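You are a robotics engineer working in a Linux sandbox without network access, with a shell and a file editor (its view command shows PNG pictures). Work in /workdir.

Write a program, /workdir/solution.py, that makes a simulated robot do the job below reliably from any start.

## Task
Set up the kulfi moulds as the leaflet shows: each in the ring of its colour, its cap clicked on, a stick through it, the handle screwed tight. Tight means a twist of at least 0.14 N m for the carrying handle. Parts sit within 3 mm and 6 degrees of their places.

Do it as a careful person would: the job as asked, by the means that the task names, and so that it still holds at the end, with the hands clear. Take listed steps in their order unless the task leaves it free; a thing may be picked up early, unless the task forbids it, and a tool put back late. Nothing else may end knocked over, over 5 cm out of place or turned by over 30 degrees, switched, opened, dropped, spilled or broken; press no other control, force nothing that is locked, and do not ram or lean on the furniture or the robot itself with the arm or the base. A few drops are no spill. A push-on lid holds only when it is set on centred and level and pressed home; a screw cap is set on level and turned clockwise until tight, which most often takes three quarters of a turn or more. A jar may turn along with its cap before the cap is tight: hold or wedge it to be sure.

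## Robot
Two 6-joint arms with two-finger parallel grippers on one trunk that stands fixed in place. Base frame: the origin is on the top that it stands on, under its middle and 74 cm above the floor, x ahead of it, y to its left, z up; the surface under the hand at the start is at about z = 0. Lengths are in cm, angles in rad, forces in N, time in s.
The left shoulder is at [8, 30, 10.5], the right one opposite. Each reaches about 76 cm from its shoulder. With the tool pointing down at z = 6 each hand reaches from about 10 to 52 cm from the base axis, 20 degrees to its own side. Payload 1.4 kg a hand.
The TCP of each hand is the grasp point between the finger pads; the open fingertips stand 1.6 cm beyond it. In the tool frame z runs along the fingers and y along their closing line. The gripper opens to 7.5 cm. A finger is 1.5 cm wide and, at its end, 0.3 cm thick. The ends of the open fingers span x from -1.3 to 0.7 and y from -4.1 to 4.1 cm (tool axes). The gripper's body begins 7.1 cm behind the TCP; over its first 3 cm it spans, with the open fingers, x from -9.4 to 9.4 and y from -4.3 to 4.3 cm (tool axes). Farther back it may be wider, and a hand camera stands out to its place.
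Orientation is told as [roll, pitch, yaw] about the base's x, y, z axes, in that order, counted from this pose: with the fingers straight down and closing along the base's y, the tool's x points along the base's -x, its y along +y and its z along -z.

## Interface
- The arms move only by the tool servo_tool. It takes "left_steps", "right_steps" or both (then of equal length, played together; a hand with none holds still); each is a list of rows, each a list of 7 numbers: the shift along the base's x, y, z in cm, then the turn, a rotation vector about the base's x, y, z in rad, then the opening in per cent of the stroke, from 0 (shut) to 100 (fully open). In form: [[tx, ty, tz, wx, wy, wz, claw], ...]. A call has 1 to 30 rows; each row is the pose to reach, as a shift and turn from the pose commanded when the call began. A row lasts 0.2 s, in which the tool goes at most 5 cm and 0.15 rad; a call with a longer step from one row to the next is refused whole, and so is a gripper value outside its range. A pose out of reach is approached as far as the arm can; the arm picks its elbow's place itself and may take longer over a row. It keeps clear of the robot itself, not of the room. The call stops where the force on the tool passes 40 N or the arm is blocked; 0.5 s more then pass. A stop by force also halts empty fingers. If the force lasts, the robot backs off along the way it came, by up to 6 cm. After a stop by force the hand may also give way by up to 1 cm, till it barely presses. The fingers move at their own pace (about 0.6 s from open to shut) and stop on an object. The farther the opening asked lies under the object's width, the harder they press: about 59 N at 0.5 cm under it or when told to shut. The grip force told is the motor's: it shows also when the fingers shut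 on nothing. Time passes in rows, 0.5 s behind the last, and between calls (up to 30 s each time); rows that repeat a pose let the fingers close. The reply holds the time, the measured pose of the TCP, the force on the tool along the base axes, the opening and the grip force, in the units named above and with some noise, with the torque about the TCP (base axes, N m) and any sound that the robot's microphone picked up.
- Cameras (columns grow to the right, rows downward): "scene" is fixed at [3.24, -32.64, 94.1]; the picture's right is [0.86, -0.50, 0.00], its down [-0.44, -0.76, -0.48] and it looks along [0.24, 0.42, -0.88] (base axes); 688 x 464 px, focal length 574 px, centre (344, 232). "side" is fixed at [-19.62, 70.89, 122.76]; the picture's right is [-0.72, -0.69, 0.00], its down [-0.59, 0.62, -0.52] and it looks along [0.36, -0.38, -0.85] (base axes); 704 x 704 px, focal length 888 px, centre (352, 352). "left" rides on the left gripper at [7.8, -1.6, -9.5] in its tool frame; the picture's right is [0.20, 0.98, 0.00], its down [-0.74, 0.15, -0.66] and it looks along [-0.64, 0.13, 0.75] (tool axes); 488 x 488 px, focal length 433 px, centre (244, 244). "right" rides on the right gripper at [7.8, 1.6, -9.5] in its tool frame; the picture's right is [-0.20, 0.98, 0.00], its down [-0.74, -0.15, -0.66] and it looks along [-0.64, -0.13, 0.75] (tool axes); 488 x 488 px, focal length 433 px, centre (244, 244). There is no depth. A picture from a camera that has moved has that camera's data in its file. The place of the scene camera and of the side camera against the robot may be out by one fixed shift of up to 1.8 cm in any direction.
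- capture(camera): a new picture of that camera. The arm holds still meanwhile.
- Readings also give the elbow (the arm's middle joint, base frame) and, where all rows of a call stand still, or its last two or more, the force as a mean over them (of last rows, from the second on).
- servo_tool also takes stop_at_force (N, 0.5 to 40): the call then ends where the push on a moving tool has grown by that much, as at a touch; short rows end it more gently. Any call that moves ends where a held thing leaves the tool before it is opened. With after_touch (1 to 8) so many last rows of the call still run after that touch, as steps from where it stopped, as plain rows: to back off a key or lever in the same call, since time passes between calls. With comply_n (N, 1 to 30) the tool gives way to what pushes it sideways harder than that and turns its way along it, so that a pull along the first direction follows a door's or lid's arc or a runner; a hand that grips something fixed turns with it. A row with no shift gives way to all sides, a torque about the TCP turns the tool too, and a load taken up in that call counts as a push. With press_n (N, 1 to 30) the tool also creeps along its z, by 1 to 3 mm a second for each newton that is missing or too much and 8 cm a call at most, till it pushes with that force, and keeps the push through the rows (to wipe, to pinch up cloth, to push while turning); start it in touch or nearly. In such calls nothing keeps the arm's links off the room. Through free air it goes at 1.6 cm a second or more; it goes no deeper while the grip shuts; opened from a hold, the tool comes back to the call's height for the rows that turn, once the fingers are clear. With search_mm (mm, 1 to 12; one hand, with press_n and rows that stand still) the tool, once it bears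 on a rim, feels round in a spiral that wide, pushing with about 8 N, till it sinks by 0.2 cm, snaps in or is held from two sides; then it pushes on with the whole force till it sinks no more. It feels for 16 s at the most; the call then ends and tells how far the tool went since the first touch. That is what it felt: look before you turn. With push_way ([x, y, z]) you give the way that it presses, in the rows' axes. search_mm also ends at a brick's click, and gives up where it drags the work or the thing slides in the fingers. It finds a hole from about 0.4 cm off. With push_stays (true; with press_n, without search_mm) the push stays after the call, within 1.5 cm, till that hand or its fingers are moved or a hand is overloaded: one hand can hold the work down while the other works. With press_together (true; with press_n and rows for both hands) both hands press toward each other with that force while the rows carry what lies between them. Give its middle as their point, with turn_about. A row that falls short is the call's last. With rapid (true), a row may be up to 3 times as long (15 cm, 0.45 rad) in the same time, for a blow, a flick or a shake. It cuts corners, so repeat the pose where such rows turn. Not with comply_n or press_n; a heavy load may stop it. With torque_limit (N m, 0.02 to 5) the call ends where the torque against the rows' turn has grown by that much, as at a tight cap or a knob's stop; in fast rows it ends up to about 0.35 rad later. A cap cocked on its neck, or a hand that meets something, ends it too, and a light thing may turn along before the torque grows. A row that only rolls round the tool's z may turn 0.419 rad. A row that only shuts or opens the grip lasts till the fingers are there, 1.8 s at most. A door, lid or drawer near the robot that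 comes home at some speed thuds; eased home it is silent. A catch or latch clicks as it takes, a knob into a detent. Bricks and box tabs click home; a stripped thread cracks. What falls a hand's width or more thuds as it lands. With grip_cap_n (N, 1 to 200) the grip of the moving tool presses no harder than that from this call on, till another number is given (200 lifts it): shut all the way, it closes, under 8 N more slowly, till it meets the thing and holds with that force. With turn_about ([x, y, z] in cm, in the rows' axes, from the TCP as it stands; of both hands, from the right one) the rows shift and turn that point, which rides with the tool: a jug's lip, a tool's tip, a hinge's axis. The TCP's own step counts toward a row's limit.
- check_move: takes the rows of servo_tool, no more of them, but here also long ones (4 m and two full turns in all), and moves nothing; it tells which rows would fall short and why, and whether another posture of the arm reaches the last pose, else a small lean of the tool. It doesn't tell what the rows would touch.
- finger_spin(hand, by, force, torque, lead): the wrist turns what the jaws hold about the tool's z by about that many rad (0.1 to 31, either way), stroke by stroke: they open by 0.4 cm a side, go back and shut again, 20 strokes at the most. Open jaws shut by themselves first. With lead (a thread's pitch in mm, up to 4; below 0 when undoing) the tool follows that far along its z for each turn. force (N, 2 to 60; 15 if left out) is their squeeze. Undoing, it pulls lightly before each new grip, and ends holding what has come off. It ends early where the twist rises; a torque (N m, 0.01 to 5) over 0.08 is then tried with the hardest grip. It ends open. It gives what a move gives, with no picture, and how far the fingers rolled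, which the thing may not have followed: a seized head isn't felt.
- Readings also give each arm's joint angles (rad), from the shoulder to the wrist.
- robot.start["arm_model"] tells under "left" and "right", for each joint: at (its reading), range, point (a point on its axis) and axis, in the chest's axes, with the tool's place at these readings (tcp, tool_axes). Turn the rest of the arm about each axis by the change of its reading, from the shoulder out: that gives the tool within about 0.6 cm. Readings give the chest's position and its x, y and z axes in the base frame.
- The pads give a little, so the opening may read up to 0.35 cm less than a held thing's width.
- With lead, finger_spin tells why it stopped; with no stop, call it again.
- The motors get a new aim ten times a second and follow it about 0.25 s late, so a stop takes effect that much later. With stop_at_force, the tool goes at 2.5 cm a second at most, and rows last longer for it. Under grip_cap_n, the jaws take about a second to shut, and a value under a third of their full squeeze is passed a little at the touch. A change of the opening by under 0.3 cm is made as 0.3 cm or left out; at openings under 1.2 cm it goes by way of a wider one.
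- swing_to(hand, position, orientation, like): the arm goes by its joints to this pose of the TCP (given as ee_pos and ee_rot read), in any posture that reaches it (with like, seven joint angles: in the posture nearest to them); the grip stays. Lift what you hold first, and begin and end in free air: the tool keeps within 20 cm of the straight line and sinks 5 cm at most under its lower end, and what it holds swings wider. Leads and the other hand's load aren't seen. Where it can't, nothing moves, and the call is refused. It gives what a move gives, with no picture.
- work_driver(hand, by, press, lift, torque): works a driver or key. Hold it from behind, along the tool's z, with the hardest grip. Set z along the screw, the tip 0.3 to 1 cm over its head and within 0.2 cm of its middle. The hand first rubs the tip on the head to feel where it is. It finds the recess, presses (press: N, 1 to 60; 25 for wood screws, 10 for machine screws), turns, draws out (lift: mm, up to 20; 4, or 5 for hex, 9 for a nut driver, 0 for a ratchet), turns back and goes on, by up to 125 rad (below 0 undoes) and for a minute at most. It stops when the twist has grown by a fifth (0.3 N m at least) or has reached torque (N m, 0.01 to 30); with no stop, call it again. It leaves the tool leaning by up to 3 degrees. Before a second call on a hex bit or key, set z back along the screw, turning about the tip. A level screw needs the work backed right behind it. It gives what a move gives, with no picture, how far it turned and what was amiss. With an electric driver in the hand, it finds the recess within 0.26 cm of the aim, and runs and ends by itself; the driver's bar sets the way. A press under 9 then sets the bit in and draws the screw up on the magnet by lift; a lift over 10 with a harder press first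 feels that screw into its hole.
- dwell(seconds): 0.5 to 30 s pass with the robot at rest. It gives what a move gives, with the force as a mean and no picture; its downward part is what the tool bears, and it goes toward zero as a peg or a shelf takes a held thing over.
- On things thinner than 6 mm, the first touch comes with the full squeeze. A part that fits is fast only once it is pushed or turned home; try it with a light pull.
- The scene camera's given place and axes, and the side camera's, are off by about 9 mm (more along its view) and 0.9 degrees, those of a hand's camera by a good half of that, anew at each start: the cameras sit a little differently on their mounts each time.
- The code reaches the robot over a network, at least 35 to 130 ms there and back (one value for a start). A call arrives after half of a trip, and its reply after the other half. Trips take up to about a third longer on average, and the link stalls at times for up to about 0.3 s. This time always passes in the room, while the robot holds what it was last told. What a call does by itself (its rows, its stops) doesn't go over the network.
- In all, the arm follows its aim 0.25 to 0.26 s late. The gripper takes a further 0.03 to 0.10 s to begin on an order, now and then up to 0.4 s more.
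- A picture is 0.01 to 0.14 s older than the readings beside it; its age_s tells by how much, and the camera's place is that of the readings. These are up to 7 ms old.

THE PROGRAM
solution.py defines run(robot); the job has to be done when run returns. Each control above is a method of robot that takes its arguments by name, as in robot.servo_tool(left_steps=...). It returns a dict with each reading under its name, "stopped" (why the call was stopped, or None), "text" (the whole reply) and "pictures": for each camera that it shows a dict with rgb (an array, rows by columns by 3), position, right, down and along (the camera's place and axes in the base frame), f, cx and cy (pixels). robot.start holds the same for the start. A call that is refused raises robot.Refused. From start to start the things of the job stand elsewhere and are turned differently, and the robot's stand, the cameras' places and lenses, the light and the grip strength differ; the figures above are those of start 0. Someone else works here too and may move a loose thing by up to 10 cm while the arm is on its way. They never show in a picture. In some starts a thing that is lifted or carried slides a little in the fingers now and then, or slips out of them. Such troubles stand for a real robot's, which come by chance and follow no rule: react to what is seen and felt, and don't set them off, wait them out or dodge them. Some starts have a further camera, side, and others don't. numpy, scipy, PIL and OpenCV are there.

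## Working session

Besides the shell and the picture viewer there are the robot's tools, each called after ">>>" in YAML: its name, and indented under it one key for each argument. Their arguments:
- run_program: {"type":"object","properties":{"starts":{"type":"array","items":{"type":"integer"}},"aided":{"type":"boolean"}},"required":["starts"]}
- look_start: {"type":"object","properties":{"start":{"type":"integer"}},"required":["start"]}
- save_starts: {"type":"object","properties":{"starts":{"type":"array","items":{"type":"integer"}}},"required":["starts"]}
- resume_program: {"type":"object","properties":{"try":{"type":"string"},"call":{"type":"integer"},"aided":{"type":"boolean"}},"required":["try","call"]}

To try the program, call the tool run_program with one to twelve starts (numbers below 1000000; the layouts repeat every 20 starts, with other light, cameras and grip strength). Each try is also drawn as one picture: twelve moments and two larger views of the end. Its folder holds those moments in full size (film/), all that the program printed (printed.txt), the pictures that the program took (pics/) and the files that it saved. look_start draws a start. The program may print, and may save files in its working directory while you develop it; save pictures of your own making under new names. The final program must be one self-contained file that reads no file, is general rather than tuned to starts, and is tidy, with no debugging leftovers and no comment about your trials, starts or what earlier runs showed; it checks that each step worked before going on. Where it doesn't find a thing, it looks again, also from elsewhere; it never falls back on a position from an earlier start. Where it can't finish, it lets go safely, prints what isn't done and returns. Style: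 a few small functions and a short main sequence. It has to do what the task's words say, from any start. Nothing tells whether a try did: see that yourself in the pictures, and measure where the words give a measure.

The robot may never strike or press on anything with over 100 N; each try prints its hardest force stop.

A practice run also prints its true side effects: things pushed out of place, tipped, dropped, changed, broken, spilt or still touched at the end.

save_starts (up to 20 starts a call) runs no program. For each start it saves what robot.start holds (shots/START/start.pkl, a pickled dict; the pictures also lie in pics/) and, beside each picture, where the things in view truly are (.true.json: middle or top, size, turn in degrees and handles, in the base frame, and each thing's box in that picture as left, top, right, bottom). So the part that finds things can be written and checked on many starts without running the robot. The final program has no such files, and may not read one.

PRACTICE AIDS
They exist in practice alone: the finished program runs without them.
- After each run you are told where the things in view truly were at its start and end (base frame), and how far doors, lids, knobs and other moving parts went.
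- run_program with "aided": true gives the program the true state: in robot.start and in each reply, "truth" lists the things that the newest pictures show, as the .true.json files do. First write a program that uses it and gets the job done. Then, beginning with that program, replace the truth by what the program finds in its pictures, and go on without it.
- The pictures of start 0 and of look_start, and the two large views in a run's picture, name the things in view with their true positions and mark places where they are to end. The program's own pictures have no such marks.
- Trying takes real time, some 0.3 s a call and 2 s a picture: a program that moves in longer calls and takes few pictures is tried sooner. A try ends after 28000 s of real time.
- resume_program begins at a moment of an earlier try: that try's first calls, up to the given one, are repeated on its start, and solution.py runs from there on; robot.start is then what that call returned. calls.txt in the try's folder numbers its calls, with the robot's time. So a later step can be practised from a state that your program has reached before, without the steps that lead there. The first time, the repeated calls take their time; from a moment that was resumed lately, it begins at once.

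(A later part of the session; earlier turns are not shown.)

```bash
cd /workdir; cat src/10_geometry.py src/20_arm.py src/30_room.py
```

```text
"""Sets up the kulfi moulds: moulds into their rings, caps on, sticks in, handle screwed tight.

Lengths are in cm and angles in rad. A pose is a 4 x 4 matrix in the base frame.
"""
import copy
from contextlib import suppress

import cv2
import numpy as np
from scipy.spatial.transform import Rotation

UP = np.array([0.0, 0.0, 1.0])
DEG = np.pi / 180


# ---------------------------------------------------------------- geometry

def unit(v):
    return v / np.maximum(np.linalg.norm(v, axis=-1, keepdims=True), 1e-12)


def grid(*axes):
    return np.stack(np.meshgrid(*axes, indexing="ij"), -1).reshape(-1, len(axes))


def shift(p):
    p = np.asarray(p, float)
    pose = np.tile(np.eye(4), p.shape[:-1] + (1, 1))
    pose[..., :3, 3] = p
    return pose


def turn(axis, angle):
    """Rotation about the x (0), y (1) or z (2) axis."""
    angle = np.asarray(angle, float)
    i, j = (axis + 1) % 3, (axis + 2) % 3
    pose = np.tile(np.eye(4), angle.shape + (1, 1))
    pose[..., i, i] = pose[..., j, j] = np.cos(angle)
    pose[..., j, i], pose[..., i, j] = np.sin(angle), -np.sin(angle)
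    return pose


def twist(x):
    """The pose that a shift and a rotation vector make."""
    pose = np.eye(4)
    pose[:3, :3], pose[:3, 3] = cv2.Rodrigues(np.array(x[3:6], float))[0], x[:3]
    return pose


def rotvec(pose):
    return Rotation.from_matrix(pose[..., :3, :3].reshape(-1, 3, 3)).as_rotvec().reshape(pose.shape[:-2] + (3,))


def pos(pose):
    return pose[..., :3, 3]


def apply(pose, points):
    return points @ np.swapaxes(pose[..., :3, :3], -1, -2) + pos(pose)[..., None, :]


def inv(pose):
    return np.linalg.inv(pose)


def nudged(pose, x):
    """The pose, shifted along and turned about the base's axes at its own origin."""
    return shift(pos(pose)) @ twist(x) @ shift(-pos(pose)) @ pose


def difference(a, b):
    """The shift and turn from pose b to pose a."""
    return np.concatenate([pos(a) - pos(b), rotvec(a @ inv(b))], -1)


def standing(p, axis=UP):
    """The pose at p whose z points along axis."""
    normal = np.cross(UP, axis)
    return twist([*p, *(unit(normal + [1e-9, 0, 0]) * np.arctan2(np.linalg.norm(normal), axis[2]))])


def level(pose):
    """The pose on the table top that has the same place and heading."""
    return shift(pos(pose) * [1, 1, 0]) @ turn(2, np.arctan2(pose[1, 0], pose[0, 0]))


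def hand_pose(heading, tilt):
    """Tool axes with the camera behind the fingers, which point down and by tilt along the heading."""
    return turn(2, heading) @ turn(1, np.pi - np.asarray(tilt))


def between(a, b, shares):
    """Poses on the straight line from a to b."""
    w = rotvec(b @ inv(a))
    poses = np.array([twist([0, 0, 0, *(w * s)]) @ a for s in shares])
    poses[:, :3, 3] = pos(a) + np.outer(shares, pos(b) - pos(a))
    return poses


# ---------------------------------------------------------------- kinematics

BASES = {"left": shift([6, 30, 10.5]), "right": shift([6, -30, 10.5])}
LOWER = np.array([-2.58, -1.53, 0.035, -1.535, -1.535, -2.059])
UPPER = np.array([2.58, 2.059, 3.054, 1.535, 1.535, 2.059])
UPPER_ARM, FOREARM, WRIST, HAND = 26.4, np.array([24.5, 0, 6.0]), 7.4, np.array([4.4, 0, 16.63])


def links(base, q):
    """Frames of the shoulder, elbow, wrist pitch joint, wrist centre and tool."""
    shoulder = base @ turn(2, q[..., 0]) @ shift([2, 0, 0]) @ turn(1, q[..., 1])
    elbow = shoulder @ shift(UPPER_ARM * UP) @ turn(1, q[..., 2] - np.pi / 2)
    pitch = elbow @ shift(FOREARM) @ turn(1, q[..., 3])
    wrist = pitch @ shift([WRIST, 0, 0])
    tool = wrist @ turn(2, q[..., 4]) @ turn(1, np.pi / 2) @ turn(2, q[..., 5]) @ shift(HAND)
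    return shoulder, elbow, pitch, wrist, tool


def forward(base, q):
    return links(base, q)[-1]


def inverse(base, pose):
    """Joint angles for tool poses; they lie outside the limits where a pose is out of reach."""
    pose = inv(base) @ pose
    x, z, w = pose[..., :3, 0], pose[..., :3, 2], pos(pose @ shift(-HAND))
    azimuth = np.arctan2(w[..., 1], w[..., 0])
    out = turn(2, azimuth)[..., :3, 0]
    pitch = np.arctan2(-z[..., 2], (z * out).sum(-1))
    yaw = np.arcsin(np.clip((z * np.cross(UP, out)).sum(-1), -1, 1))
    r = np.hypot(w[..., 0], w[..., 1]) - 2 - WRIST * np.cos(pitch)
    h = w[..., 2] + WRIST * np.sin(pitch)
    d = np.hypot(r, h)
    lean = np.arctan2(r, h) - np.arccos(np.clip((UPPER_ARM**2 + d**2 - FOREARM @ FOREARM) / (2 * UPPER_ARM * d), -1, 1))
    fore = np.arctan2(UPPER_ARM * np.cos(lean) - h, r - UPPER_ARM * np.sin(lean)) + np.arctan2(FOREARM[2], FOREARM[0])
    elbow = np.where(d < UPPER_ARM + np.linalg.norm(FOREARM) - 0.5, fore - lean + np.pi / 2, -1.0)
    back = -np.sin(pitch)[..., None] * out - np.cos(pitch)[..., None] * UP
    roll = np.arctan2((np.cross(back, x) * z).sum(-1), (back * x).sum(-1))
    return np.stack([azimuth, lean, elbow, pitch - fore, yaw, roll], -1)


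def droop(q):
    """How far gravity takes the joints beyond their readings, through the play of their gears."""
    fore = q[..., 1] + q[..., 2] - np.pi / 2
    pitch = fore + q[..., 3]
    wrist = np.cos(pitch) * (1.02 + 0.67 * np.cos(q[..., 4]))
    shoulder = 7.36 * np.sin(q[..., 1]) + 4.73 * np.cos(fore - 0.28) + wrist
    side = -0.67 * np.sin(pitch) * np.sin(q[..., 4])
    return np.stack([0 * side, 0.4 * np.tanh(shoulder / 0.4), 0 * side, 0.25 * np.tanh(wrist / 0.15), 0.27 * np.tanh(side / 0.06), 0 * side], -1) * DEG


def joint_room(q):
    return np.minimum(q - LOWER, UPPER - q).min(-1)


# ---------------------------------------------------------------- arms

FRICTION = np.array([4, 12, 12, 12, 10, 8]) * 1e-3     # how far each joint stops short of its command
STIFFNESS = np.array([80, 80, 80, 10, 10, 10]) * 100   # N cm / rad
WRIST_LEAD = np.array([0, 0, 0, 0.55, 0.55, 0.55])     # rows by which the slower joints are led
SHOULDER, FULL_OPENING = np.eye(6)[1], 7.5


def eased(n):
    shares = np.arange(1, n + 1) / n
    return shares - np.sin(2 * np.pi * shares) / 9


class Failed(Exception):
    """A step did not work."""


class Arm:
    """One arm. Joint angles are as the motors read them; poses are true ones, by the calibrated base and joint offsets."""

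    def __init__(self, robot, side):
        self.robot, self.side = robot, side
        self.nominal = self.base = BASES[side]
        self.offset = np.zeros(6)
        self.opening, self.snapped = FULL_OPENING, False
        self.note(robot.start)
        self.aim = self.q

    def note(self, reply):
        side = self.side
        pose = shift(reply[side + "_ee_pos"])
        pose[:3, :3] = Rotation.from_euler("xyz", reply[side + "_ee_rot"]).as_matrix()
        self.q = inverse(self.nominal, pose @ turn(1, np.pi))
        self.width = reply[side + "_grip_width"]
        self.force = np.array(reply[side + "_force"])
        self.snapped |= "snap" in reply.get("text", "")
        self.reply = reply

    def links(self, q):
        return links(self.base, q + self.offset + droop(q))

    def forward(self, q):
        return self.links(q)[-1]

    def inverse(self, pose):
        q = inverse(self.base, pose) - self.offset
        return q - droop(q - droop(q))

    @property
    def pose(self):
        return self.forward(self.q)

    def jacobian(self, point):
        """Shift of a point that rides with the tool, and turn of the tool, for each joint."""
        return difference(self.forward(self.q + 1e-5 * np.eye(6)) @ shift(point), self.pose @ shift(point)).T / 1e-5

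    def send(self, commands, **options):
        """Plays commanded joint angles as rows, in as many calls as it takes. Tells whether a torque limit ended them."""
        poses = [forward(self.nominal, self.aim)]
        for pose in forward(self.nominal, np.array(commands)):
            n = int(max(np.linalg.norm(pos(pose) - pos(poses[-1])) / 4.9, np.linalg.norm(rotvec(pose @ inv(poses[-1]))) / 0.147)) + 1
            poses.extend(between(poses[-1], pose, np.arange(1, n + 1) / n))
        for first in range(0, len(poses) - 1, 30):
            part = np.array(poses[first + 1:first + 31])
            rows = np.c_[difference(part, poses[first]), np.full(len(part), 100 * self.opening / FULL_OPENING)].tolist()
            try:
                self.note(self.robot.servo_tool(**{self.side + "_steps": rows}, **options))
            except self.robot.Refused as refusal:
                raise Failed(f"a move was refused: {refusal}")
            stop = self.reply["stopped"]
            self.aim = self.q if stop else inverse(self.nominal, part[-1])
            if stop and "torque grew" in stop:
                return True
            if stop or np.linalg.norm(pos(forward(self.nominal, self.q) - part[-1])) > 2.5 and "reach" in self.reply["text"]:
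                raise Failed(f"the {self.side} arm was stopped: {stop or 'out of reach'}")
        self.aim = commands[-1]
        return False

    def follow(self, path, rest=1, **options):
        """Moves through joint angles, one set a row, making up for friction and for the slow wrist."""
        path = np.vstack([self.q, np.clip(path, LOWER, UPPER), np.clip(path[-1], LOWER, UPPER)])
        held, slack, commands = self.q, np.clip(self.aim - self.q, -2.5 * FRICTION, 2.5 * FRICTION), []
        for before, now, after in zip(path, path[1:], path[2:]):
            way, moves = np.sign(now - held), abs(now - held) > 1e-3
            slack = np.where(moves, way * np.maximum(way * slack, FRICTION), slack)
            held = np.where(moves, now, held)
            commands.append(held + slack + WRIST_LEAD * (after - before) / 2 * (len(path) > 3))
        commands += [held + slack] * rest
        return self.send(np.clip(commands, LOWER - 0.02, UPPER + 0.02), **options)

    def swing(self, stops):
        """Moves through free air from one set of joint angles to the next."""
        path = []
        for a, b in zip([self.q] + stops, stops):
            poses = self.forward(a + np.outer(np.linspace(0, 1, 9), b - a))
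            steps = difference(poses[1:], poses[:-1])
            rows = np.maximum(np.linalg.norm(steps[:, :3], axis=1) / 2.9, np.linalg.norm(steps[:, 3:], axis=1) / 0.085).sum()
            path.extend(a + np.outer(eased(int(max(rows, abs(b - a).max() / 0.12)) + 1), b - a))
        self.follow(np.array(path))
        short = stops[-1] - self.q
        self.aim = self.aim - np.where(abs(short) > 0.03, 1, 0.2) * short

    def line(self, goal, step=3.0, rest=1):
        """Moves the tool straight to goal, easing in and out; a joint at its limit stays there."""
        way = difference(goal, self.pose)
        n = int(max(np.linalg.norm(way[:3]) / step, np.linalg.norm(way[3:]) / 0.09)) + 1
        path = self.inverse(between(self.pose, goal, eased(n)))
        if joint_room(path).min() < -0.25:
            raise Failed("a straight move leaves the arm's reach")
        self.follow(path, rest)

    def arc(self, goal, point, height):
        """The pose from which the shoulder alone lowers a point that rides with the tool by height, ending at goal."""
        return self.forward(self.inverse(goal) + SHOULDER * height / self.jacobian(point)[2, 1])

    def dip(self, goal, point):
        """Brings a point to the height at which goal has it. The shoulder does it alone, so that no other joint's friction throws it aside."""
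        rise = pos((goal - self.pose) @ shift(point))[2]
        if abs(rise) > 0.12:
            self.follow(self.q + np.outer(eased(int(abs(rise) / 0.25) + 1), SHOULDER * rise / self.jacobian(point)[2, 1]))

    def trim(self, goal, point, within):
        """Brings a point the last millimetres sideways to where goal has it, with the wrist alone."""
        weights = np.array([1, 1, 0.1, 2, 2, 2])
        for _ in range(4):
            miss = difference(goal @ shift(point), self.pose @ shift(point))
            if np.hypot(*miss[:2]) < within:
                return
            change = np.linalg.lstsq(weights[:, None] * self.jacobian(point)[:, 3:], weights * miss, rcond=None)[0]
            self.follow(np.array([self.q + np.r_[0, 0, 0, change]]))

    def settle(self, goal, point=(0, 0, 0), within=0.08, height=0.25):
        """Brings a point that rides with the tool to where goal has it."""
        for _ in range(4):
            miss = difference(goal @ shift(point), self.pose @ shift(point))
            if np.hypot(*miss[:2]) > 0.6 or abs(miss[2]) > 0.8 or np.linalg.norm(miss[3:]) > 2.5 * DEG:
                self.line(goal, 0.6, rest=0)
            elif abs(miss[2]) > height:
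                self.dip(goal, point)
        self.trim(goal, point, within)

    def press(self, force, point=(0, 0, 0), rows=4):
        """Bears down through a point that rides with the tool, by leading the soft joints."""
        bend = self.jacobian(point)[2] * -force / STIFFNESS
        self.send(self.aim + np.outer(np.arange(1, rows + 1) / rows, bend))

    def relax(self):
        """Stops pressing on whatever the tool bears on."""
        self.send([self.q + np.clip(self.aim - self.q, -FRICTION, FRICTION) / 2])

    def grip(self, opening, force=None):
        self.opening = opening
        self.send([self.aim], **({"grip_cap_n": force} if force else {}))


# ---------------------------------------------------------------- keeping clear

# Balls (x, y, z, radius) that cover the robot. A finger's y counts outward from its pad.
FINGER_BALLS = np.array([
    [0.35, 0.15, 1.3, 0.35], [-0.45, 0.15, 1.2, 0.4], [0.2, 0.3, 0.1, 0.45], [-1.2, 0.3, 0.1, 0.5],
    [0.1, 0.45, -1.4, 0.6], [-2.4, 0.45, -1.3, 0.6], [-0.2, 1.0, -3.1, 1.0], [-1.9, 1.0, -3.1, 1.0], [-3.7, 1.0, -3.3, 1.0],
    [-0.8, 2.0, -5.7, 1.8], [-3.3, 2.0, -5.7, 1.8], [-5.8, 2.0, -6.2, 1.7], [-8.2, 2.0, -6.4, 1.6]])
BODY_BALLS = np.array([
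    [-1.3, 2.3, -8.6, 2.2], [-1.3, -2.3, -8.6, 2.2], [-7.5, 2.3, -8.6, 2.2], [-7.5, -2.3, -8.6, 2.2], [-1, 0, -9, 1.9], [-4.4, 0, -9.3, 2.2],
    [-4.4, 0, -11.5, 3.3], [-4.4, 0, -15.5, 3.3], [1.5, 0.8, -12, 1.3], [5, 1.3, -11.3, 1.3], [8.4, 1.7, -10.3, 2.1]])
LINK_BALLS = [np.array([[0, 0, 0, 4.2], [0, 0, 5, 4.0], [0, 0, 10, 3.5], [0, 0, 15, 3.5], [0, 0, 20.5, 4.2]]),
              np.array([[0, 0, 0, 5.5], [6, 0, 5, 4.5], [12, 0, 6, 3.5], [18, 0, 6, 3.5]]),
              np.array([[0, 0, 0, 4.5]]), np.array([[0, 0, 3, 3.5], [0, 0, 6.5, 3.3]])]
NO_BALLS = np.zeros((0, 4))


def carried(pose, balls):
    points = apply(pose, balls[:, :3])
    return np.concatenate([points, np.broadcast_to(balls[:, 3:], points.shape[:-1] + (1,))], -1).astype(np.float32)


def hand_balls(side, opening):
    finger = FINGER_BALLS + [0, opening / 2, 0, 0]
    return np.vstack([finger, finger * [1, -1, 1, 1], BODY_BALLS * [1, -1 if side == "left" else 1, 1, 1]])


def corner_gap(a, b):
    return np.where((a > 0) & (b > 0), np.sqrt(a * a + b * b), np.maximum(a, b))


class Solid:
    """A box about its pose, grown sideways by a radius: a cylinder if it has no width. It never counts as nearer than least."""

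    def __init__(self, pose, half, radius=0.0, least=-99.0):
        self.pose, self.half, self.radius, self.least = pose, np.float32(half), radius, least
        self.back = inv(pose).astype(np.float32)

    def gap(self, points):
        x, y, z = abs(self.back[:3, :3] @ points.reshape(-1, 3).T + self.back[:3, 3:]) - self.half[:, None]
        return corner_gap(corner_gap(x, y) - self.radius, z).reshape(points.shape[:-1])

    @property
    def corners(self):
        box = np.unique(grid(*np.outer(self.half, [-1, 1])), axis=0)
        return apply(self.pose, (box[:, None] + pos(turn(2, np.arange(12) * 30 * DEG) @ shift([self.radius, 0, 0]))).reshape(-1, 3))


def rod(a, b, radius):
    a, b = np.asarray(a, float), np.asarray(b, float)
    return Solid(standing((a + b) / 2, unit(b - a)), (0, 0, np.linalg.norm(b - a) / 2), radius)


POLE = [rod((0, 0, 0), (0, 0, 5), 6), rod((0, 0, 5), (0, 0, 12), 4.5), rod((0, 0, 8), (-12, 0, 45), 4.5)]


def arm_solids(arm, q):
    """An arm at joint angles q, from its base plate out to its fingers."""
    shoulder, elbow, _, wrist, tool = arm.links(q)
    return [Solid(arm.base @ shift([0, 0, -10.5]), (3.6, 10.3, 0.3)), rod(pos(arm.base) - 10.5 * UP, pos(arm.base) - UP, 4),
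            rod(pos(shoulder @ shift(-4 * UP)), pos(elbow), 4.5), Solid(elbow @ shift([0, 0, 2]), (5.5, 5, 7.5)), Solid(elbow @ shift([15, 0, 6]), (14, 4, 4.5)),
            Solid(wrist @ shift([-2, 0, 3]), (7, 4, 7)), Solid(tool @ shift([-4.3, 0, -12]), (5.5, 5, 5.5)),
            rod(*apply(tool, np.array([[0, 0, -11.5], [10, 0, -10]])), 3.5), Solid(tool @ shift([-4.3, 0, -2.5]), (5.5, 6.5, 4.2))]


class Room:
    """Solids that one arm has to keep clear of."""

    def __init__(self, arm, solids):
        self.arm, self.solids, self.foot = arm, solids, arm_solids(arm, arm.q)[1]

    def gaps(self, q, opening, load=NO_BALLS):
        """At joint angles q, how far the arm with its load (balls in the tool frame) is from itself and from each solid."""
        frames = self.arm.links(q)
        hand = carried(frames[-1], np.vstack([hand_balls(self.arm.side, opening), load]))
        arm = np.concatenate([carried(frame, balls) for frame, balls in zip(frames, LINK_BALLS)], -2)
        apart = np.linalg.norm(hand[..., None, :3] - arm[..., None, :8, :3], axis=-1) - hand[..., None, 3] - arm[..., None, :8, 3]
        own = np.minimum(apart.min(-1) - 0.5, self.foot.gap(hand[..., :3]) - hand[..., 3]).min(-1)
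        balls = np.concatenate([hand, arm[..., 3:, :]], -2)
        points, radii = np.ascontiguousarray(balls[..., :3]), balls[..., 3]
        gaps = [np.maximum((solid.gap(points) - radii).min(-1), solid.least) for solid in self.solids]
        return np.stack([own] + gaps, -1)

    def route(self, goal, load, stops, margin=2.5):
        """The shortest clear way through joint space: straight, or by one or two of the stops."""
        def length(a, b):
            return np.linalg.norm((a - b) * [1.6, 1.2, 1.2, 1, 0.8, 0.7], axis=-1)

        def clear(a, b):
            q = a[..., None, :] + np.linspace(0, 1, 24)[1:-1, None] * (b - a)[..., None, :]
            away = np.linalg.norm(pos(arm.forward(q))[..., None, :] - pos(ends), axis=-1)
            needed = np.minimum(margin, (end_gaps + 0.2 * away[..., None]).min(-2))
            return (self.gaps(q, opening, load) > needed).all((-1, -2))

        arm, start, opening = self.arm, self.arm.q, max(self.arm.width, self.arm.opening)
        ends, end_gaps = arm.forward(np.array([start, goal])), self.gaps(np.array([start, goal]), opening, load)
        end_gaps = np.minimum(0.75 * end_gaps, end_gaps) - 0.15
        if clear(start, goal):
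            return [goal]
        raised = [shift([*(back * unit(pos(arm.base) - pos(end))[:2]), up]) @ end @ turn(1, -tilt * DEG)
                  for end in ends for up in (3, 7, 12, 17) for tilt in (-20, 0, 15, 30) for back in (0, 7)]
        stops = np.vstack([arm.inverse(np.array(raised)), stops[np.argsort(length(stops, start) + length(stops, goal))[:60]]])
        stops = stops[joint_room(stops) > 0.04]
        stops = stops[self.gaps(stops, opening, load).min(-1) > margin * 0.6]
        first, last = stops[clear(start, stops)], stops[clear(stops, goal)]
        total = length(start, first)[:, None] + length(first[:, None], last) + length(last, goal) + 0.3 * (first[:, None] != last).any(-1)
        i, j = np.unravel_index(np.argsort(total, axis=None)[:400], total.shape)
        for n in range(0, len(i), 20):
            a, b = first[i[n:n + 20]], last[j[n:n + 20]]
            for k in np.flatnonzero(clear(a, b)):
                return [a[k], goal] if (a[k] == b[k]).all() else [a[k], b[k], goal]
        raise Failed("no clear way for the arm")
```

```bash
cd /workdir; cat src/40_vision.py src/45_eyes.py src/50_things.py
```

```text
# ---------------------------------------------------------------- pictures

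def camera_pose(picture):
    pose = shift(picture["position"])
    pose[:3, :3] = Rotation.from_matrix(np.array([picture["right"], picture["down"], picture["along"]]).T).as_matrix()
    return pose


def sample(image, uv):
    """The image at pixel places; 0 outside it."""
    flat = uv.reshape(-1, 2).astype(np.float32)
    rows = np.pad(flat, ((0, 256 - len(flat) % 256), (0, 0))).reshape(-1, 256, 2)
    values = cv2.remap(image, rows, None, cv2.INTER_LINEAR).reshape((-1,) + image.shape[2:])
    return values[:len(flat)].reshape(uv.shape[:-1] + image.shape[2:])


COLOURS = ["pink", "blue", "orange", "white", "yellow", "green"]     # the rings' order, counter-clockwise
SHADES = {  # lines in the plane of log(red / green) and log(blue / green), counted from the grey of the fingers
    "pink": [(0.12, 0.22), (0.5, 0.3), (0.8, 0.42), (0.55, 0.1)], "blue": [(-0.22, 0.38), (-0.9, 0.85)],
    "orange": [(0.36, -0.18), (0.55, -0.65), (0.75, -1.4), (1.1, -0.5)], "white": [(-0.06, 0.14), (0, 0), (0.07, -0.08)],
    "yellow": [(0, -0.55), (0.2, -0.9), (0.25, -2.2)], "green": [(-0.42, -0.28), (-1, -0.85), (-0.45, -0.7)],
    "wood": [(0.09, -0.17), (0.2, -0.32), (0.32, -0.45)], "table": [(-0.2, 0.04), (-0.145, 0), (-0.1, -0.12)], "red": [(0.72, -0.03), (1.1, -0.03)]}


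def shade_table():
    cells = grid(np.arange(-125, 125), np.arange(-125, 125)) * 0.02
    gaps = np.array([np.min([np.linalg.norm(cells - p, axis=1) for a, b in zip(line, line[1:]) for p in np.linspace(a, b, 12)], 0) for line in SHADES.values()])
    odds = np.exp((gaps.min(0) - gaps) / 0.025)
    return dict(zip(SHADES, (odds / odds.sum(0)).astype(np.float32).reshape(-1, 250, 250)))


SHADE_TABLE = shade_table()


def chroma(rgb):
    logs = np.log(rgb + np.float32(10))
    return logs[..., ::2] - logs[..., 1:2]


class View:
    """A picture, the pose of its camera, and the part of it that nothing known hides."""

    def __init__(self, picture, pose, grey=0):
        self.picture, self.rgb, self.pose, self.f = picture, np.asarray(picture["rgb"]), pose, picture["f"]
        self.centre = np.array([picture["cx"], picture["cy"]]) - 0.5
        self.image = cv2.GaussianBlur(5 * (self.rgb + np.float32(4))**0.7, (0, 0), 0.85)
        self.grey, self.tints = grey, {}
        self.free = np.pad(np.ones(np.array(self.rgb.shape[:2]) - 4, np.float32), 2)

    def pixels(self, points):
        local = (points - pos(self.pose)) @ self.pose[:3, :3]
        return self.centre + self.f * local[..., :2] / np.maximum(local[..., 2:], 0.3)

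    def tint(self, name):
        """How well each pixel matches one of the SHADES; white takes in all greys."""
        if not self.tints:
            smooth = cv2.blur(self.rgb.astype(np.float32), (3, 3))
            cells = tuple(np.moveaxis(np.clip((chroma(smooth) - self.grey) / 0.02 + 125.5, 0, 249).astype(int), -1, 0))
            self.tints.update({shade: table[cells] for shade, table in SHADE_TABLE.items()})
            glare = self.tints["table"] * (smooth[..., 0] > 240) * (smooth[..., 2] < 235)
            self.tints["table"], self.tints["wood"] = self.tints["table"] - glare, self.tints["wood"] + glare
        if name == "upright" and name not in self.tints:
            self.tints[name] = self.upright_lines()
        return self.tints[name]

    def upright_lines(self):
        """How strongly each pixel lies on a thin upright line."""
        rays = np.dstack([(np.dstack(np.indices(self.free.shape)[::-1]) - self.centre) / self.f, np.ones_like(self.free)])
        along = unit(self.pose[2, :2] - rays[..., :2] * self.pose[2, 2]).astype(np.float32)[..., None]
        down, right = np.gradient(self.image, axis=(0, 1))
        lines = np.linalg.norm(right * along[:, :, 1] - down * along[:, :, 0], axis=2) - np.linalg.norm(right * along[:, :, 0] + down * along[:, :, 1], axis=2)
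        return np.tanh(cv2.GaussianBlur(lines, (0, 0), 2.5).clip(0) / 5)

    def tinted(self, *names):
        """This view with nothing in it but the match to some shades."""
        view = copy.copy(self)
        view.image = 60 * cv2.GaussianBlur(sum(self.tint(name) for name in names), (0, 0), 1.5)[..., None]
        return view

    def without(self, solids, margin=3):
        """This view with convex solids, each given by points, blanked out."""
        view = copy.copy(self)
        view.free = self.free.copy()
        for points in solids:
            points = points[(points - pos(self.pose)) @ self.pose[:3, 2] > 1]
            if len(points) > 2:
                hull = cv2.convexHull(self.pixels(points).round().astype(np.int32))
                cv2.fillConvexPoly(view.free, hull, 0)
                cv2.polylines(view.free, [hull], True, 0, 2 * margin + 1)
        return view

    def edges(self, points, tangents, reach, slip=0):
        """For points of an outline: how far off the best edge lies (px), its strength, whether it is in sight, and the way searched."""
        uv = self.pixels(points)
        along = unit(self.pixels(points + 0.01 * tangents) - uv)
        across = along[:, ::-1] * [1, -1]
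        steps = np.arange(-reach - 1.5, reach + 1.6, 0.5)
        lines = (uv + slip)[:, None] + across[:, None] * steps[:, None]
        profile = sum(sample(self.image, lines + k * along[:, None]) for k in (-1.5, 0, 1.5)) / 3
        clear = sample(self.free, lines) > 0.9
        slope = np.linalg.norm(profile[:, 4:] - profile[:, :-4], axis=2)
        before, here, after, steps = slope[:, :-2], slope[:, 1:-1], slope[:, 2:], steps[3:-3]
        strength = (here >= before) * (here > after) * (clear[:, 6:] & clear[:, :-6]) * here**2 / (here**2 + 36)
        best = np.arange(len(uv)), (strength * here**0.25 * np.exp(-0.7 * (steps / reach)**2)).argmax(1)
        fine = 0.25 * (before - after)[best] / np.minimum((before + after - 2 * here)[best], -1e-3)
        seen = clear[:, clear.shape[1] // 2]
        return steps[best[1]] + np.clip(fine, -0.5, 0.5), strength[best] * seen, seen, across


def circle(radius, height, n=0):
    """Points and tangents of a circle about the z axis."""
    angles = np.linspace(0, 2 * np.pi, n or 14 + int(10 * radius), endpoint=False)
    c, s = np.cos(angles), np.sin(angles)
    return np.stack([np.c_[radius * c, radius * s, height + 0 * c], np.c_[-s, c, 0 * c]])


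def segment(a, b, n=0):
    """Points and tangents of a straight edge."""
    a, b = np.asarray(a, float), np.asarray(b, float)
    n = n or 2 + int(np.linalg.norm(b - a) / 0.4)
    return np.stack([a + np.linspace(0, 1, n + 2)[1:-1, None] * (b - a), np.tile(unit(b - a), (n, 1))])


class Turned:
    """A thing made of cones (radius, height, radius, height) along its z axis, and the circles on it that show as edges.

    A circle is (radius, height), or with two more numbers the arc that faces the eye by at least and at most so much.
    """

    def __init__(self, cones, circles):
        self.cones = np.reshape(cones, (-1, 4))
        lines = [circle(r, h) for r, h, *_ in circles]
        self.circles = np.concatenate(lines, 1)
        self.facing = np.vstack([np.tile(c[2:] or (-1, 1), (line.shape[1], 1)) for c, line in zip(circles, lines)])
        self.length = max(c[1] for c in circles)
        low = self.cones[:, 1].min(initial=self.length)
        self.core, self.size = np.outer(low + np.array([0.2, 0.55, 0.9]) * (self.length - low), UP), 0.55 * self.length + 1.5
        self.sight = np.linspace(0.05, 1, 20)**2 * (self.length + 3) + 0.1
        self.flesh = np.vstack([self.core] + [circle(0.6 * (a + share * (b - a)), low + share * (high - low), 6)[0]
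                                              for a, low, b, high in self.cones for share in np.linspace(0, 1, 4 + int(high - low))[1:-1]])

    def solids(self, pose):
        cuts = [np.linspace(cone[:2], cone[2:], 2 + int(abs(cone[2] - cone[0]) > 0.7)) for cone in self.cones]
        return [Solid(pose @ shift((low + high) / 2 * UP), (0, 0, (high - low) / 2), max(a, b)) for cut in cuts for (a, low), (b, high) in zip(cut, cut[1:])]

    @property
    def silhouette(self):
        shape = copy.copy(self)
        shape.sight = np.r_[self.sight, -self.sight]
        return shape

    def inside(self, points, margin=0.0):
        x, y, z = np.moveaxis(points, -1, 0)
        within = [(abs(z - (low + high) / 2) < (high - low) / 2 + margin) & (np.hypot(x, y) < np.interp(z, [low, high], [a, b]) + margin)
                  for a, low, b, high in self.cones]
        return np.any(within + [z > np.inf], 0)

    def outline(self, eye):
        facing = (unit(self.circles[0] * [1, 1, 0]) * unit(eye - self.circles[0] * UP)).sum(1)
        lines = [self.circles[:, (facing >= self.facing[:, 0]) & (facing <= self.facing[:, 1])]]
        for a, low, b, high in self.cones:
            cosine = (a + (b - a) * (eye[2] - low) / (high - low)) / np.hypot(*eye[:2])
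            if abs(cosine) < 1 and high - low > 0.5:
                for angle in np.arctan2(eye[1], eye[0]) + np.array([-1, 1]) * np.arccos(cosine):
                    lines.append(segment([a, 0, low], [b, 0, high]) @ turn(2, -angle)[:3, :3])
        lines = np.concatenate(lines, 1)
        return lines[:, ~self.inside(lines[0][:, None] + unit(eye - lines[0])[:, None] * self.sight[:, None], -0.015).any(1)]


class Group:
    """Shapes at fixed places, which hide one another."""

    def __init__(self, shapes, places):
        self.members = list(zip(shapes, np.array(places, float)))
        self.core, self.size = shapes[0].core, np.linalg.norm(places, axis=1).max() + 1

    def inside(self, points, margin=0.0):
        return np.any([shape.inside(points - place, margin) for shape, place in self.members], 0)

    def outline(self, eye):
        lines = np.concatenate([shape.outline(eye - place) + [[place], [0 * place]] for shape, place in self.members], 1)
        return lines[:, ~self.inside(lines[0][:, None] + unit(eye - lines[0])[:, None] * np.linspace(0.3, 3.3, 16)[:, None]**2, -0.03).any(1)]


class Edged:
    """A thing with a fixed outline."""

    def __init__(self, lines):
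        self.lines = np.concatenate(lines, 1)

    def outline(self, eye):
        return self.lines


class Slab(Edged):
    """A flat rectangle at some height."""

    def __init__(self, half, top):
        corners = np.array([[1, 1, 1], [-1, 1, 1], [-1, -1, 1], [1, -1, 1], [1, 1, 1]]) * [*half, top]
        super().__init__([segment(a, b, 30) for a, b in zip(corners, corners[1:])])
        self.half, self.core, self.size = np.array(half), top * UP[None], np.hypot(*half)

    def inside(self, points, margin=0.0):
        return (abs(points[..., :2]) < self.half + margin).all(-1)


class Fit:
    """The pose of a shape that best matches the edges in some views.

    slack: how far it may lie from the guess, along and about the base's axes. slip: how far a view may be off (px).
    support: the share of its outline in sight that has an edge. seen: how many points of the outline are in sight.
    """

    def __init__(self, shape, guess, views, slack, reaches=(8, 6, 4, 3, 2, 2), slip=0.01, start=None):
        prior = np.r_[slack, np.full(2 * len(views), slip)]**-2.0
        x = self.x = np.zeros(len(prior)) if start is None else start.copy()
        for reach in reaches:
            self.pose = nudged(guess, x)
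            slopes, offsets, strengths, seen = map(np.concatenate, zip(*[self.measure(shape, views, k, reach, x) for k in range(len(views))]))
            step, scale = np.zeros(len(x)), reach
            for _ in range(5):
                weights = strengths / (1 + ((offsets - slopes @ step) / scale)**2)**2 / (0.25 * reach)**2
                information = slopes.T @ (slopes * weights[:, None]) + np.diag(prior)
                step = np.linalg.solve(information, slopes.T @ (weights * offsets) - prior * x)
                scale = max(0.75 * scale, 0.45 * reach)
            x += step
        self.pose = nudged(guess, x)
        self.spread = np.linalg.inv(information)[:6, :6]
        self.seen = seen.sum()
        self.support = (strengths * np.exp(-0.5 * (offsets - slopes @ step)**2)).sum() / max(self.seen, 1)

    def measure(self, shape, views, k, reach, x):
        view = views[k]
        points, tangents = shape.outline(pos(inv(self.pose) @ view.pose)) @ self.pose[:3, :3].T
        offsets, strengths, seen, across = view.edges(points + pos(self.pose), tangents, reach, x[6 + 2 * k:8 + 2 * k])
        moved = view.pixels(points + pos(self.pose) + 1e-3 * np.eye(4, 3)[:, None])
        pull = ((moved[:3] - moved[3]) * across).sum(-1).T / 1e-3
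        slopes = np.zeros((len(points), len(x)))
        slopes[:, :3], slopes[:, 3:6], slopes[:, 6 + 2 * k:8 + 2 * k] = pull, np.cross(points, pull), across
        return slopes, offsets, strengths, seen


# ---------------------------------------------------------------- hand cameras

# One finger, in the tool frame; y counts outward from its pad.
FINGER_CORNERS = np.array([[-5.19, 0.23, -3.74], [-0.69, -0.025, 1.36], [0.5, 0.035, 1.625], [0.65, 0.27, 1.55], [0.65, 0.76, -1.21], [0.67, 2.41, -5.2]])
FINGER_SECTIONS = np.array([[[x, y, z] for x, z in ends for y in (0, thick)] for ends, thick in [
    ([(0.66, 1.62), (-0.7, 1.62)], 0.27), ([(0.66, -1.2), (-2.95, -1.2)], 0.77), ([(0.7, -6), (-7, -6)], 2.9)]])
HOME = np.array([0, 0.44, 1.33, 1.38, 0, 0])    # the posture at which the readings of the tool's place are right


def hand_solids(width):
    fingers = [(FINGER_SECTIONS[i:i + 2].reshape(-1, 3) + [0, width / 2, 0]) * [1, side, 1] for i in (0, 1) for side in (1, -1)]
    return fingers + [grid([-5, 0.9], [-4.5, 4.5], [-7])]


def fit_fingers(view, width):
    """Fits the dark outline of the open fingers to a view whose pose is in the tool frame."""
    corners = [((FINGER_CORNERS + [0, width / 2, 0]) * [1, side, 1])[::side] for side in (1, -1)]
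    points, tangents = np.concatenate([segment(a, b) for line in corners for a, b in zip(line, line[1:])], 1)
    across = unit(view.pixels(points + 0.01 * tangents) - view.pixels(points))[:, ::-1] * [4, -4]
    light = cv2.GaussianBlur(np.log(view.rgb.max(2) + np.float32(12)), (0, 0), 1.5)
    shifts = grid(np.arange(-1.8, 1.9, 0.15), np.arange(-1.8, 1.9, 0.15), np.arange(-1.8, 1.9, 0.3))
    uv = view.pixels(points + shifts[:, None])
    contrast = np.tanh(2 * (sample(light, uv + across) - sample(light, uv - across))) * ((uv > 5) & (uv < len(light) - 6)).all(-1)
    guess = shift(pos(view.pose) + shifts[abs(contrast.mean(1)).argmax()])
    return Fit(Edged([np.stack([points - pos(view.pose), tangents])]), guess, [view], [0.5] * 3 + [0.5 * DEG] * 3, (6, 4, 3, 2, 2, 2))


class HandCamera:
    def __init__(self, arm):
        picture = arm.robot.start["pictures"][arm.side]
        self.arm = arm
        self.told = inv(forward(arm.nominal, arm.q)) @ camera_pose(picture)
        self.fingers = fit_fingers(View(picture, self.told), arm.width)
        self.mount = shift(pos(self.told)) @ inv(self.fingers.pose) @ self.told
        fingers = View(picture, self.mount).without(hand_solids(arm.width), 0)
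        self.grey = np.median(chroma(fingers.rgb[fingers.free == 0]), 0)

    def view(self, picture, width):
        q = inverse(self.arm.nominal, camera_pose(picture) @ inv(self.told))
        view = View(picture, self.mount, self.grey).without(hand_solids(width))
        view.q, view.pose = q, self.arm.forward(q) @ self.mount
        return view

    def calibrate(self, sightings, stand, slack):
        """Finds the arm's base and joint offsets and the camera's mount from (view, fit) pairs of the stand.

        Returns the stand's pose, which may lie by slack (cm) from the one given, and each sighting's misfit.
        """
        arm, q = self.arm, np.array([view.q for view, _ in sightings] + [HOME])
        cameras, seen = np.array([view.pose for view, _ in sightings]), np.array([fit.pose for _, fit in sightings])
        weights = inv(np.linalg.cholesky([2 * fit.spread + np.diag([0.05] * 3 + [0.002] * 3)**2 for _, fit in sightings]))
        mount_spread = np.linalg.cholesky(3 * self.fingers.spread)
        scales = np.r_[np.array([0.5, 0.7, 1.2, 2.5, 1.5, 2.3]) * DEG, 1, 1, 1, 0.3 * DEG, 0.4 * DEG, slack, slack, slack / 7]

        def misfit(x):
            offset, base, place = np.split(x[6:] * scales, [6, 11])
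            arm.offset, arm.base = offset, nudged(arm.nominal, np.r_[base, 0] - [0, 0, 0, 0, 0.8 * DEG, 0])
            self.mount = shift(pos(self.told)) @ inv(nudged(self.fingers.pose, mount_spread @ x[:6])) @ self.told
            tools, pose = arm.forward(q), nudged(stand, [*place[:2], 0, 0, 0, place[2]])
            errors = weights @ difference(seen, cameras @ inv(tools[:-1] @ self.mount) @ pose)[..., None]
            return np.r_[errors.ravel(), (pos(tools[-1]) - pos(forward(arm.nominal, HOME))) / 0.3, x], pose

        x = np.zeros(6 + len(scales))
        for round_ in range(9):
            errors, _ = misfit(x)
            sizes = np.linalg.norm(errors[:6 * len(seen)].reshape(-1, 6), axis=1)
            trust = np.r_[np.repeat(1 / np.hypot(1, sizes / max(5, 1.5 * np.median(sizes)))**(1 + (round_ > 3)), 6), np.ones(3 + len(x))]
            slopes = np.array([misfit(x + step)[0] - errors for step in 1e-4 * np.eye(len(x))]).T / 1e-4
            x -= np.linalg.lstsq(trust[:, None] * slopes, trust * errors, rcond=None)[0]
        return misfit(x)[1], sizes


def table_grey(view):
    """The chroma of a neutral grey in a fixed camera, judged by the green table."""
    uv = view.pixels(grid(np.arange(5, 50), np.arange(-30, 60), [0]))
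    shades = chroma(sample(view.rgb, uv)[sample(view.free, uv) > 0.9])
    return np.median(shades[shades[:, 0] < np.percentile(shades[:, 0], 30)], 0) + [0.15, 0]


# ---------------------------------------------------------------- shapes

MOULD = Turned([(1.19, 0, 2.19, 7.67), (2.19, 7.67, 2.19, 8.8)], [(1.19, 0), (2.19, 8.8), (2.045, 8.8)])
CAP = Turned([(2.52, 0, 2.52, 1.01), (0.84, 1, 0.84, 1.89)], [(2.52, 0), (2.52, 1.01), (0.84, 1.03), (0.84, 1.89), (0.55, 1.89)])
STICK = Turned([(0.3, 0, 0.3, 13.5)], [(0.3, 0), (0.3, 13.5)])
STICK_IN_HOLDER = Turned([(0.3, 3.5, 0.3, 13.5)], [(0.38, 3.5), (0.3, 13.5)])
HANDLE = Turned([(0.98, 0, 0.98, 1.27), (0.98, 1.27, 0.41, 1.84), (0.41, 1.84, 0.41, 9.8), (0.5, 9.8, 1.57, 10.1), (1.57, 10.1, 1.57, 11.8), (1.57, 11.8, 1.12, 12.1)],
                [(0.98, 0), (0.98, 1.27), (1.57, 10.1), (1.57, 11.8, -1, 0), (1.12, 12.1)])
RING = Turned([], [(2.74, 5, -1, 0.12), (2.74, 4.9, 0.12, 1), (1.96, 5, 0.4, 1), (1.82, 4.6, -1, 0.1)])
RING_EDGE = Turned([], [(2.74, 5)])
PLATE = Turned([], [(10, 4.85, -1, 0.2)])
RING_PLACES = pos(turn(2, np.arange(6) * 60 * DEG) @ shift([7, 0, 0]))
HOLDER_PLACES = grid([-2, 2], [-5, 0, 5], [0.9])
HELD_STICKS = Group([Turned([(0.3, 4, 0.3, 13.5)], [(0.3, 13.5)])] * 6, HOLDER_PLACES)
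BOARD = Slab((14.5, 11), 0.9)
LEAFLET, LEAFLET_LEAN = Slab((9.5, 21), 0.2), 28 * DEG


def headings(step, most=180):
    return turn(2, np.arange(-most, most + (most < 180), step) * DEG)


def leaning(tilt, height, step=360):
    """Poses of a thing that leans by tilt toward each heading, with its foot at that height."""
    return list(shift(height * UP) @ headings(step) @ turn(1, tilt * DEG))


# ---------------------------------------------------------------- finding things

class Overhead:
    """What some views show of a part of the table, as maps at chosen heights."""

    CELL = 0.5

    def __init__(self, views, low, high):
        axes = [np.arange(a, b, self.CELL) for a, b in zip(low[:2], high[:2])]
        self.views, self.places = views, grid(*axes, [0]).reshape(len(axes[0]), -1, 3)
        self.layers, self.maps = {}, {}

    def map(self, shade, z):
        """The weighted votes for a shade, and the weights."""
        if z not in self.layers:
            points = self.places + z * UP
            self.layers[z] = [(view, uv, sample(view.free, uv) * (view.f / 13 / np.linalg.norm(points - pos(view.pose), axis=-1)).clip(0, 1.3)**2)
                              for view in self.views for uv in [view.pixels(points).astype(np.float32)]]
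        if (shade, z) not in self.maps:
            self.maps[shade, z] = sum(np.dstack([sample(view.tint(shade), uv) * weight, weight]) for view, uv, weight in self.layers[z]).astype(np.float32)
        return self.maps[shade, z]

    def share(self, shade, cuts):
        """For each place, the share of the shade under masks, given as (height, mask), that are centred on it."""
        votes = sum(cv2.filter2D(self.map(shade, z), -1, mask.astype(np.float32), borderType=cv2.BORDER_CONSTANT) for z, mask in cuts)
        return votes[..., 0] / (votes[..., 1] + 0.08 * sum(mask.sum() for _, mask in cuts) + 1e-6)

    def window(self, radius):
        steps = np.arange(-round(radius / self.CELL), round(radius / self.CELL) + 1) * self.CELL
        return grid(steps, steps, [0]).reshape(len(steps), -1, 3)

    def likely(self, shape, shade, rests, count=1, allowed=1):
        """The poses at which the shade best fills the shape and not its surroundings."""
        rests = np.array([shift(-apply(rest, shape.core).mean(0) * [1, 1, 0]) @ rest for rest in rests])
        scores, window = [], self.window(shape.size + 1.6)
        for rest in rests:
            heights = np.round(2 * apply(rest, shape.core)[:, 2]) / 2
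            cuts = [(z, apply(inv(rest), window + z * UP)) for z in (heights if np.ptp(heights) > 2 else heights[len(heights) // 2:][:1])]
            inner = self.share(shade, [(z, shape.inside(points, 0.1)) for z, points in cuts])
            scores.append(inner - 0.8 * self.share(shade, [(z, shape.inside(points, 1.6) & ~shape.inside(points, 0.5)) for z, points in cuts]))
        scores, poses, alike = np.array(scores) * allowed, [], rests[:, :3, 2] @ rests[:, :3, 2].T > 0.85
        while len(poses) < count and scores.max() > 0.15:
            k, i, j = np.unravel_index(scores.argmax(), scores.shape)
            poses.append(shift(self.places[i, j]) @ rests[k])
            near = np.linalg.norm(self.places - self.places[i, j], axis=-1) < max(3, shape.size - 5)
            scores[:, near] *= 0.75 * ~alike[k, :, None]
        return poses

    def stand(self, tops):
        """The stand's likeliest pose and its score, from the circles (height, inner radius, outer radius) in which each ring's colour shows."""
        radii, turns, scores = np.linalg.norm(self.window(5), axis=-1), headings(3), 0
        for shade, place, circles in zip(COLOURS, RING_PLACES, tops):
            if shade != "white":
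                match = self.share(shade, [(z, (radii >= inner) & (radii < outer)) for z, inner, outer in circles])
                match -= self.share(shade, [(z, abs(radii - outer - 1.3) < 0.6) for z, _, outer in circles])
                steps = np.round(apply(turns, place[None])[:, 0, :2] / self.CELL).astype(int) + 14
                scores += np.array([np.pad(match.clip(0), 14)[i:, j:][:match.shape[0], :match.shape[1]] for i, j in steps])
        k, i, j = np.unravel_index(scores.argmax(), scores.shape)
        return shift(self.places[i, j]) @ turns[k], scores.max()


def filling(view, shape, shade, pose):
    """How much of the shape is in sight, and how much of that has the shade."""
    uv = view.pixels(apply(pose, shape.flesh))
    free = sample(view.free, uv)
    return free.mean(), (sample(view.tint(shade), uv) * free).sum() / (free.sum() + 0.5)


def refine(shape, shade, guess, views, slack, slip=1.5):
    """Fits a thing of one shade in the views that show it best. Its merit says how well it fits."""
    scales = [view.f / np.linalg.norm(pos(guess) - pos(view.pose)) for view in views]
    worth = [np.prod(filling(view, shape, shade, guess)) * scale for view, scale in zip(views, scales)]
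    best = [k for k in np.argsort(worth)[::-1][:4] if worth[k] >= 0.3 * max(worth)]
    views, slip = [views[k] for k in best], slip if len(best) > 1 else 0.01
    reaches = np.round(max(scales[best[0]] / 13, 1) * np.array([12, 8, 5, 4]))
    rough = Fit(shape.silhouette, guess, [view.tinted(shade) for view in views], np.multiply(slack, [1, 1, 0.15, 0.2, 0.2, 1]), reaches, slip)
    fit = Fit(shape, guess, views, slack, (5, 4, 3, 2, 2), slip, rough.x)
    fit.merit = fit.support * np.mean([filling(view, shape, shade, fit.pose)[1] for view in views]) * fit.seen / (fit.seen + 20)
    return fit


def look_closely(shape, shade, guess, views, slack):
    """Fits a thing that lies within a centimetre of a guess in near views."""
    steps = grid(*[0.35 * np.arange(-int(room / 0.35), int(room / 0.35) + 1) for room in slack[:3]])
    starts = [np.r_[step, np.zeros(3 + 2 * len(views))] for step in steps[np.linalg.norm(steps / slack[:3], axis=1) < 1.01]]
    fits = [Fit(shape, guess, views, slack, (8, 6, 4, 3, 2, 2), start=start) for start in starts]
    fits += [refine(shape, shade, guess, views, slack)] if len(views) == 1 else []
    for fit in fits:
        fit.filled = np.mean([filling(view, shape, shade, fit.pose)[1] for view in views])
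    return max(fits, key=lambda fit: fit.support * (1 + fit.filled) * fit.seen / (fit.seen + 20) * np.exp(-0.02 * np.sum((fit.x[:6] / slack)**2)))
```

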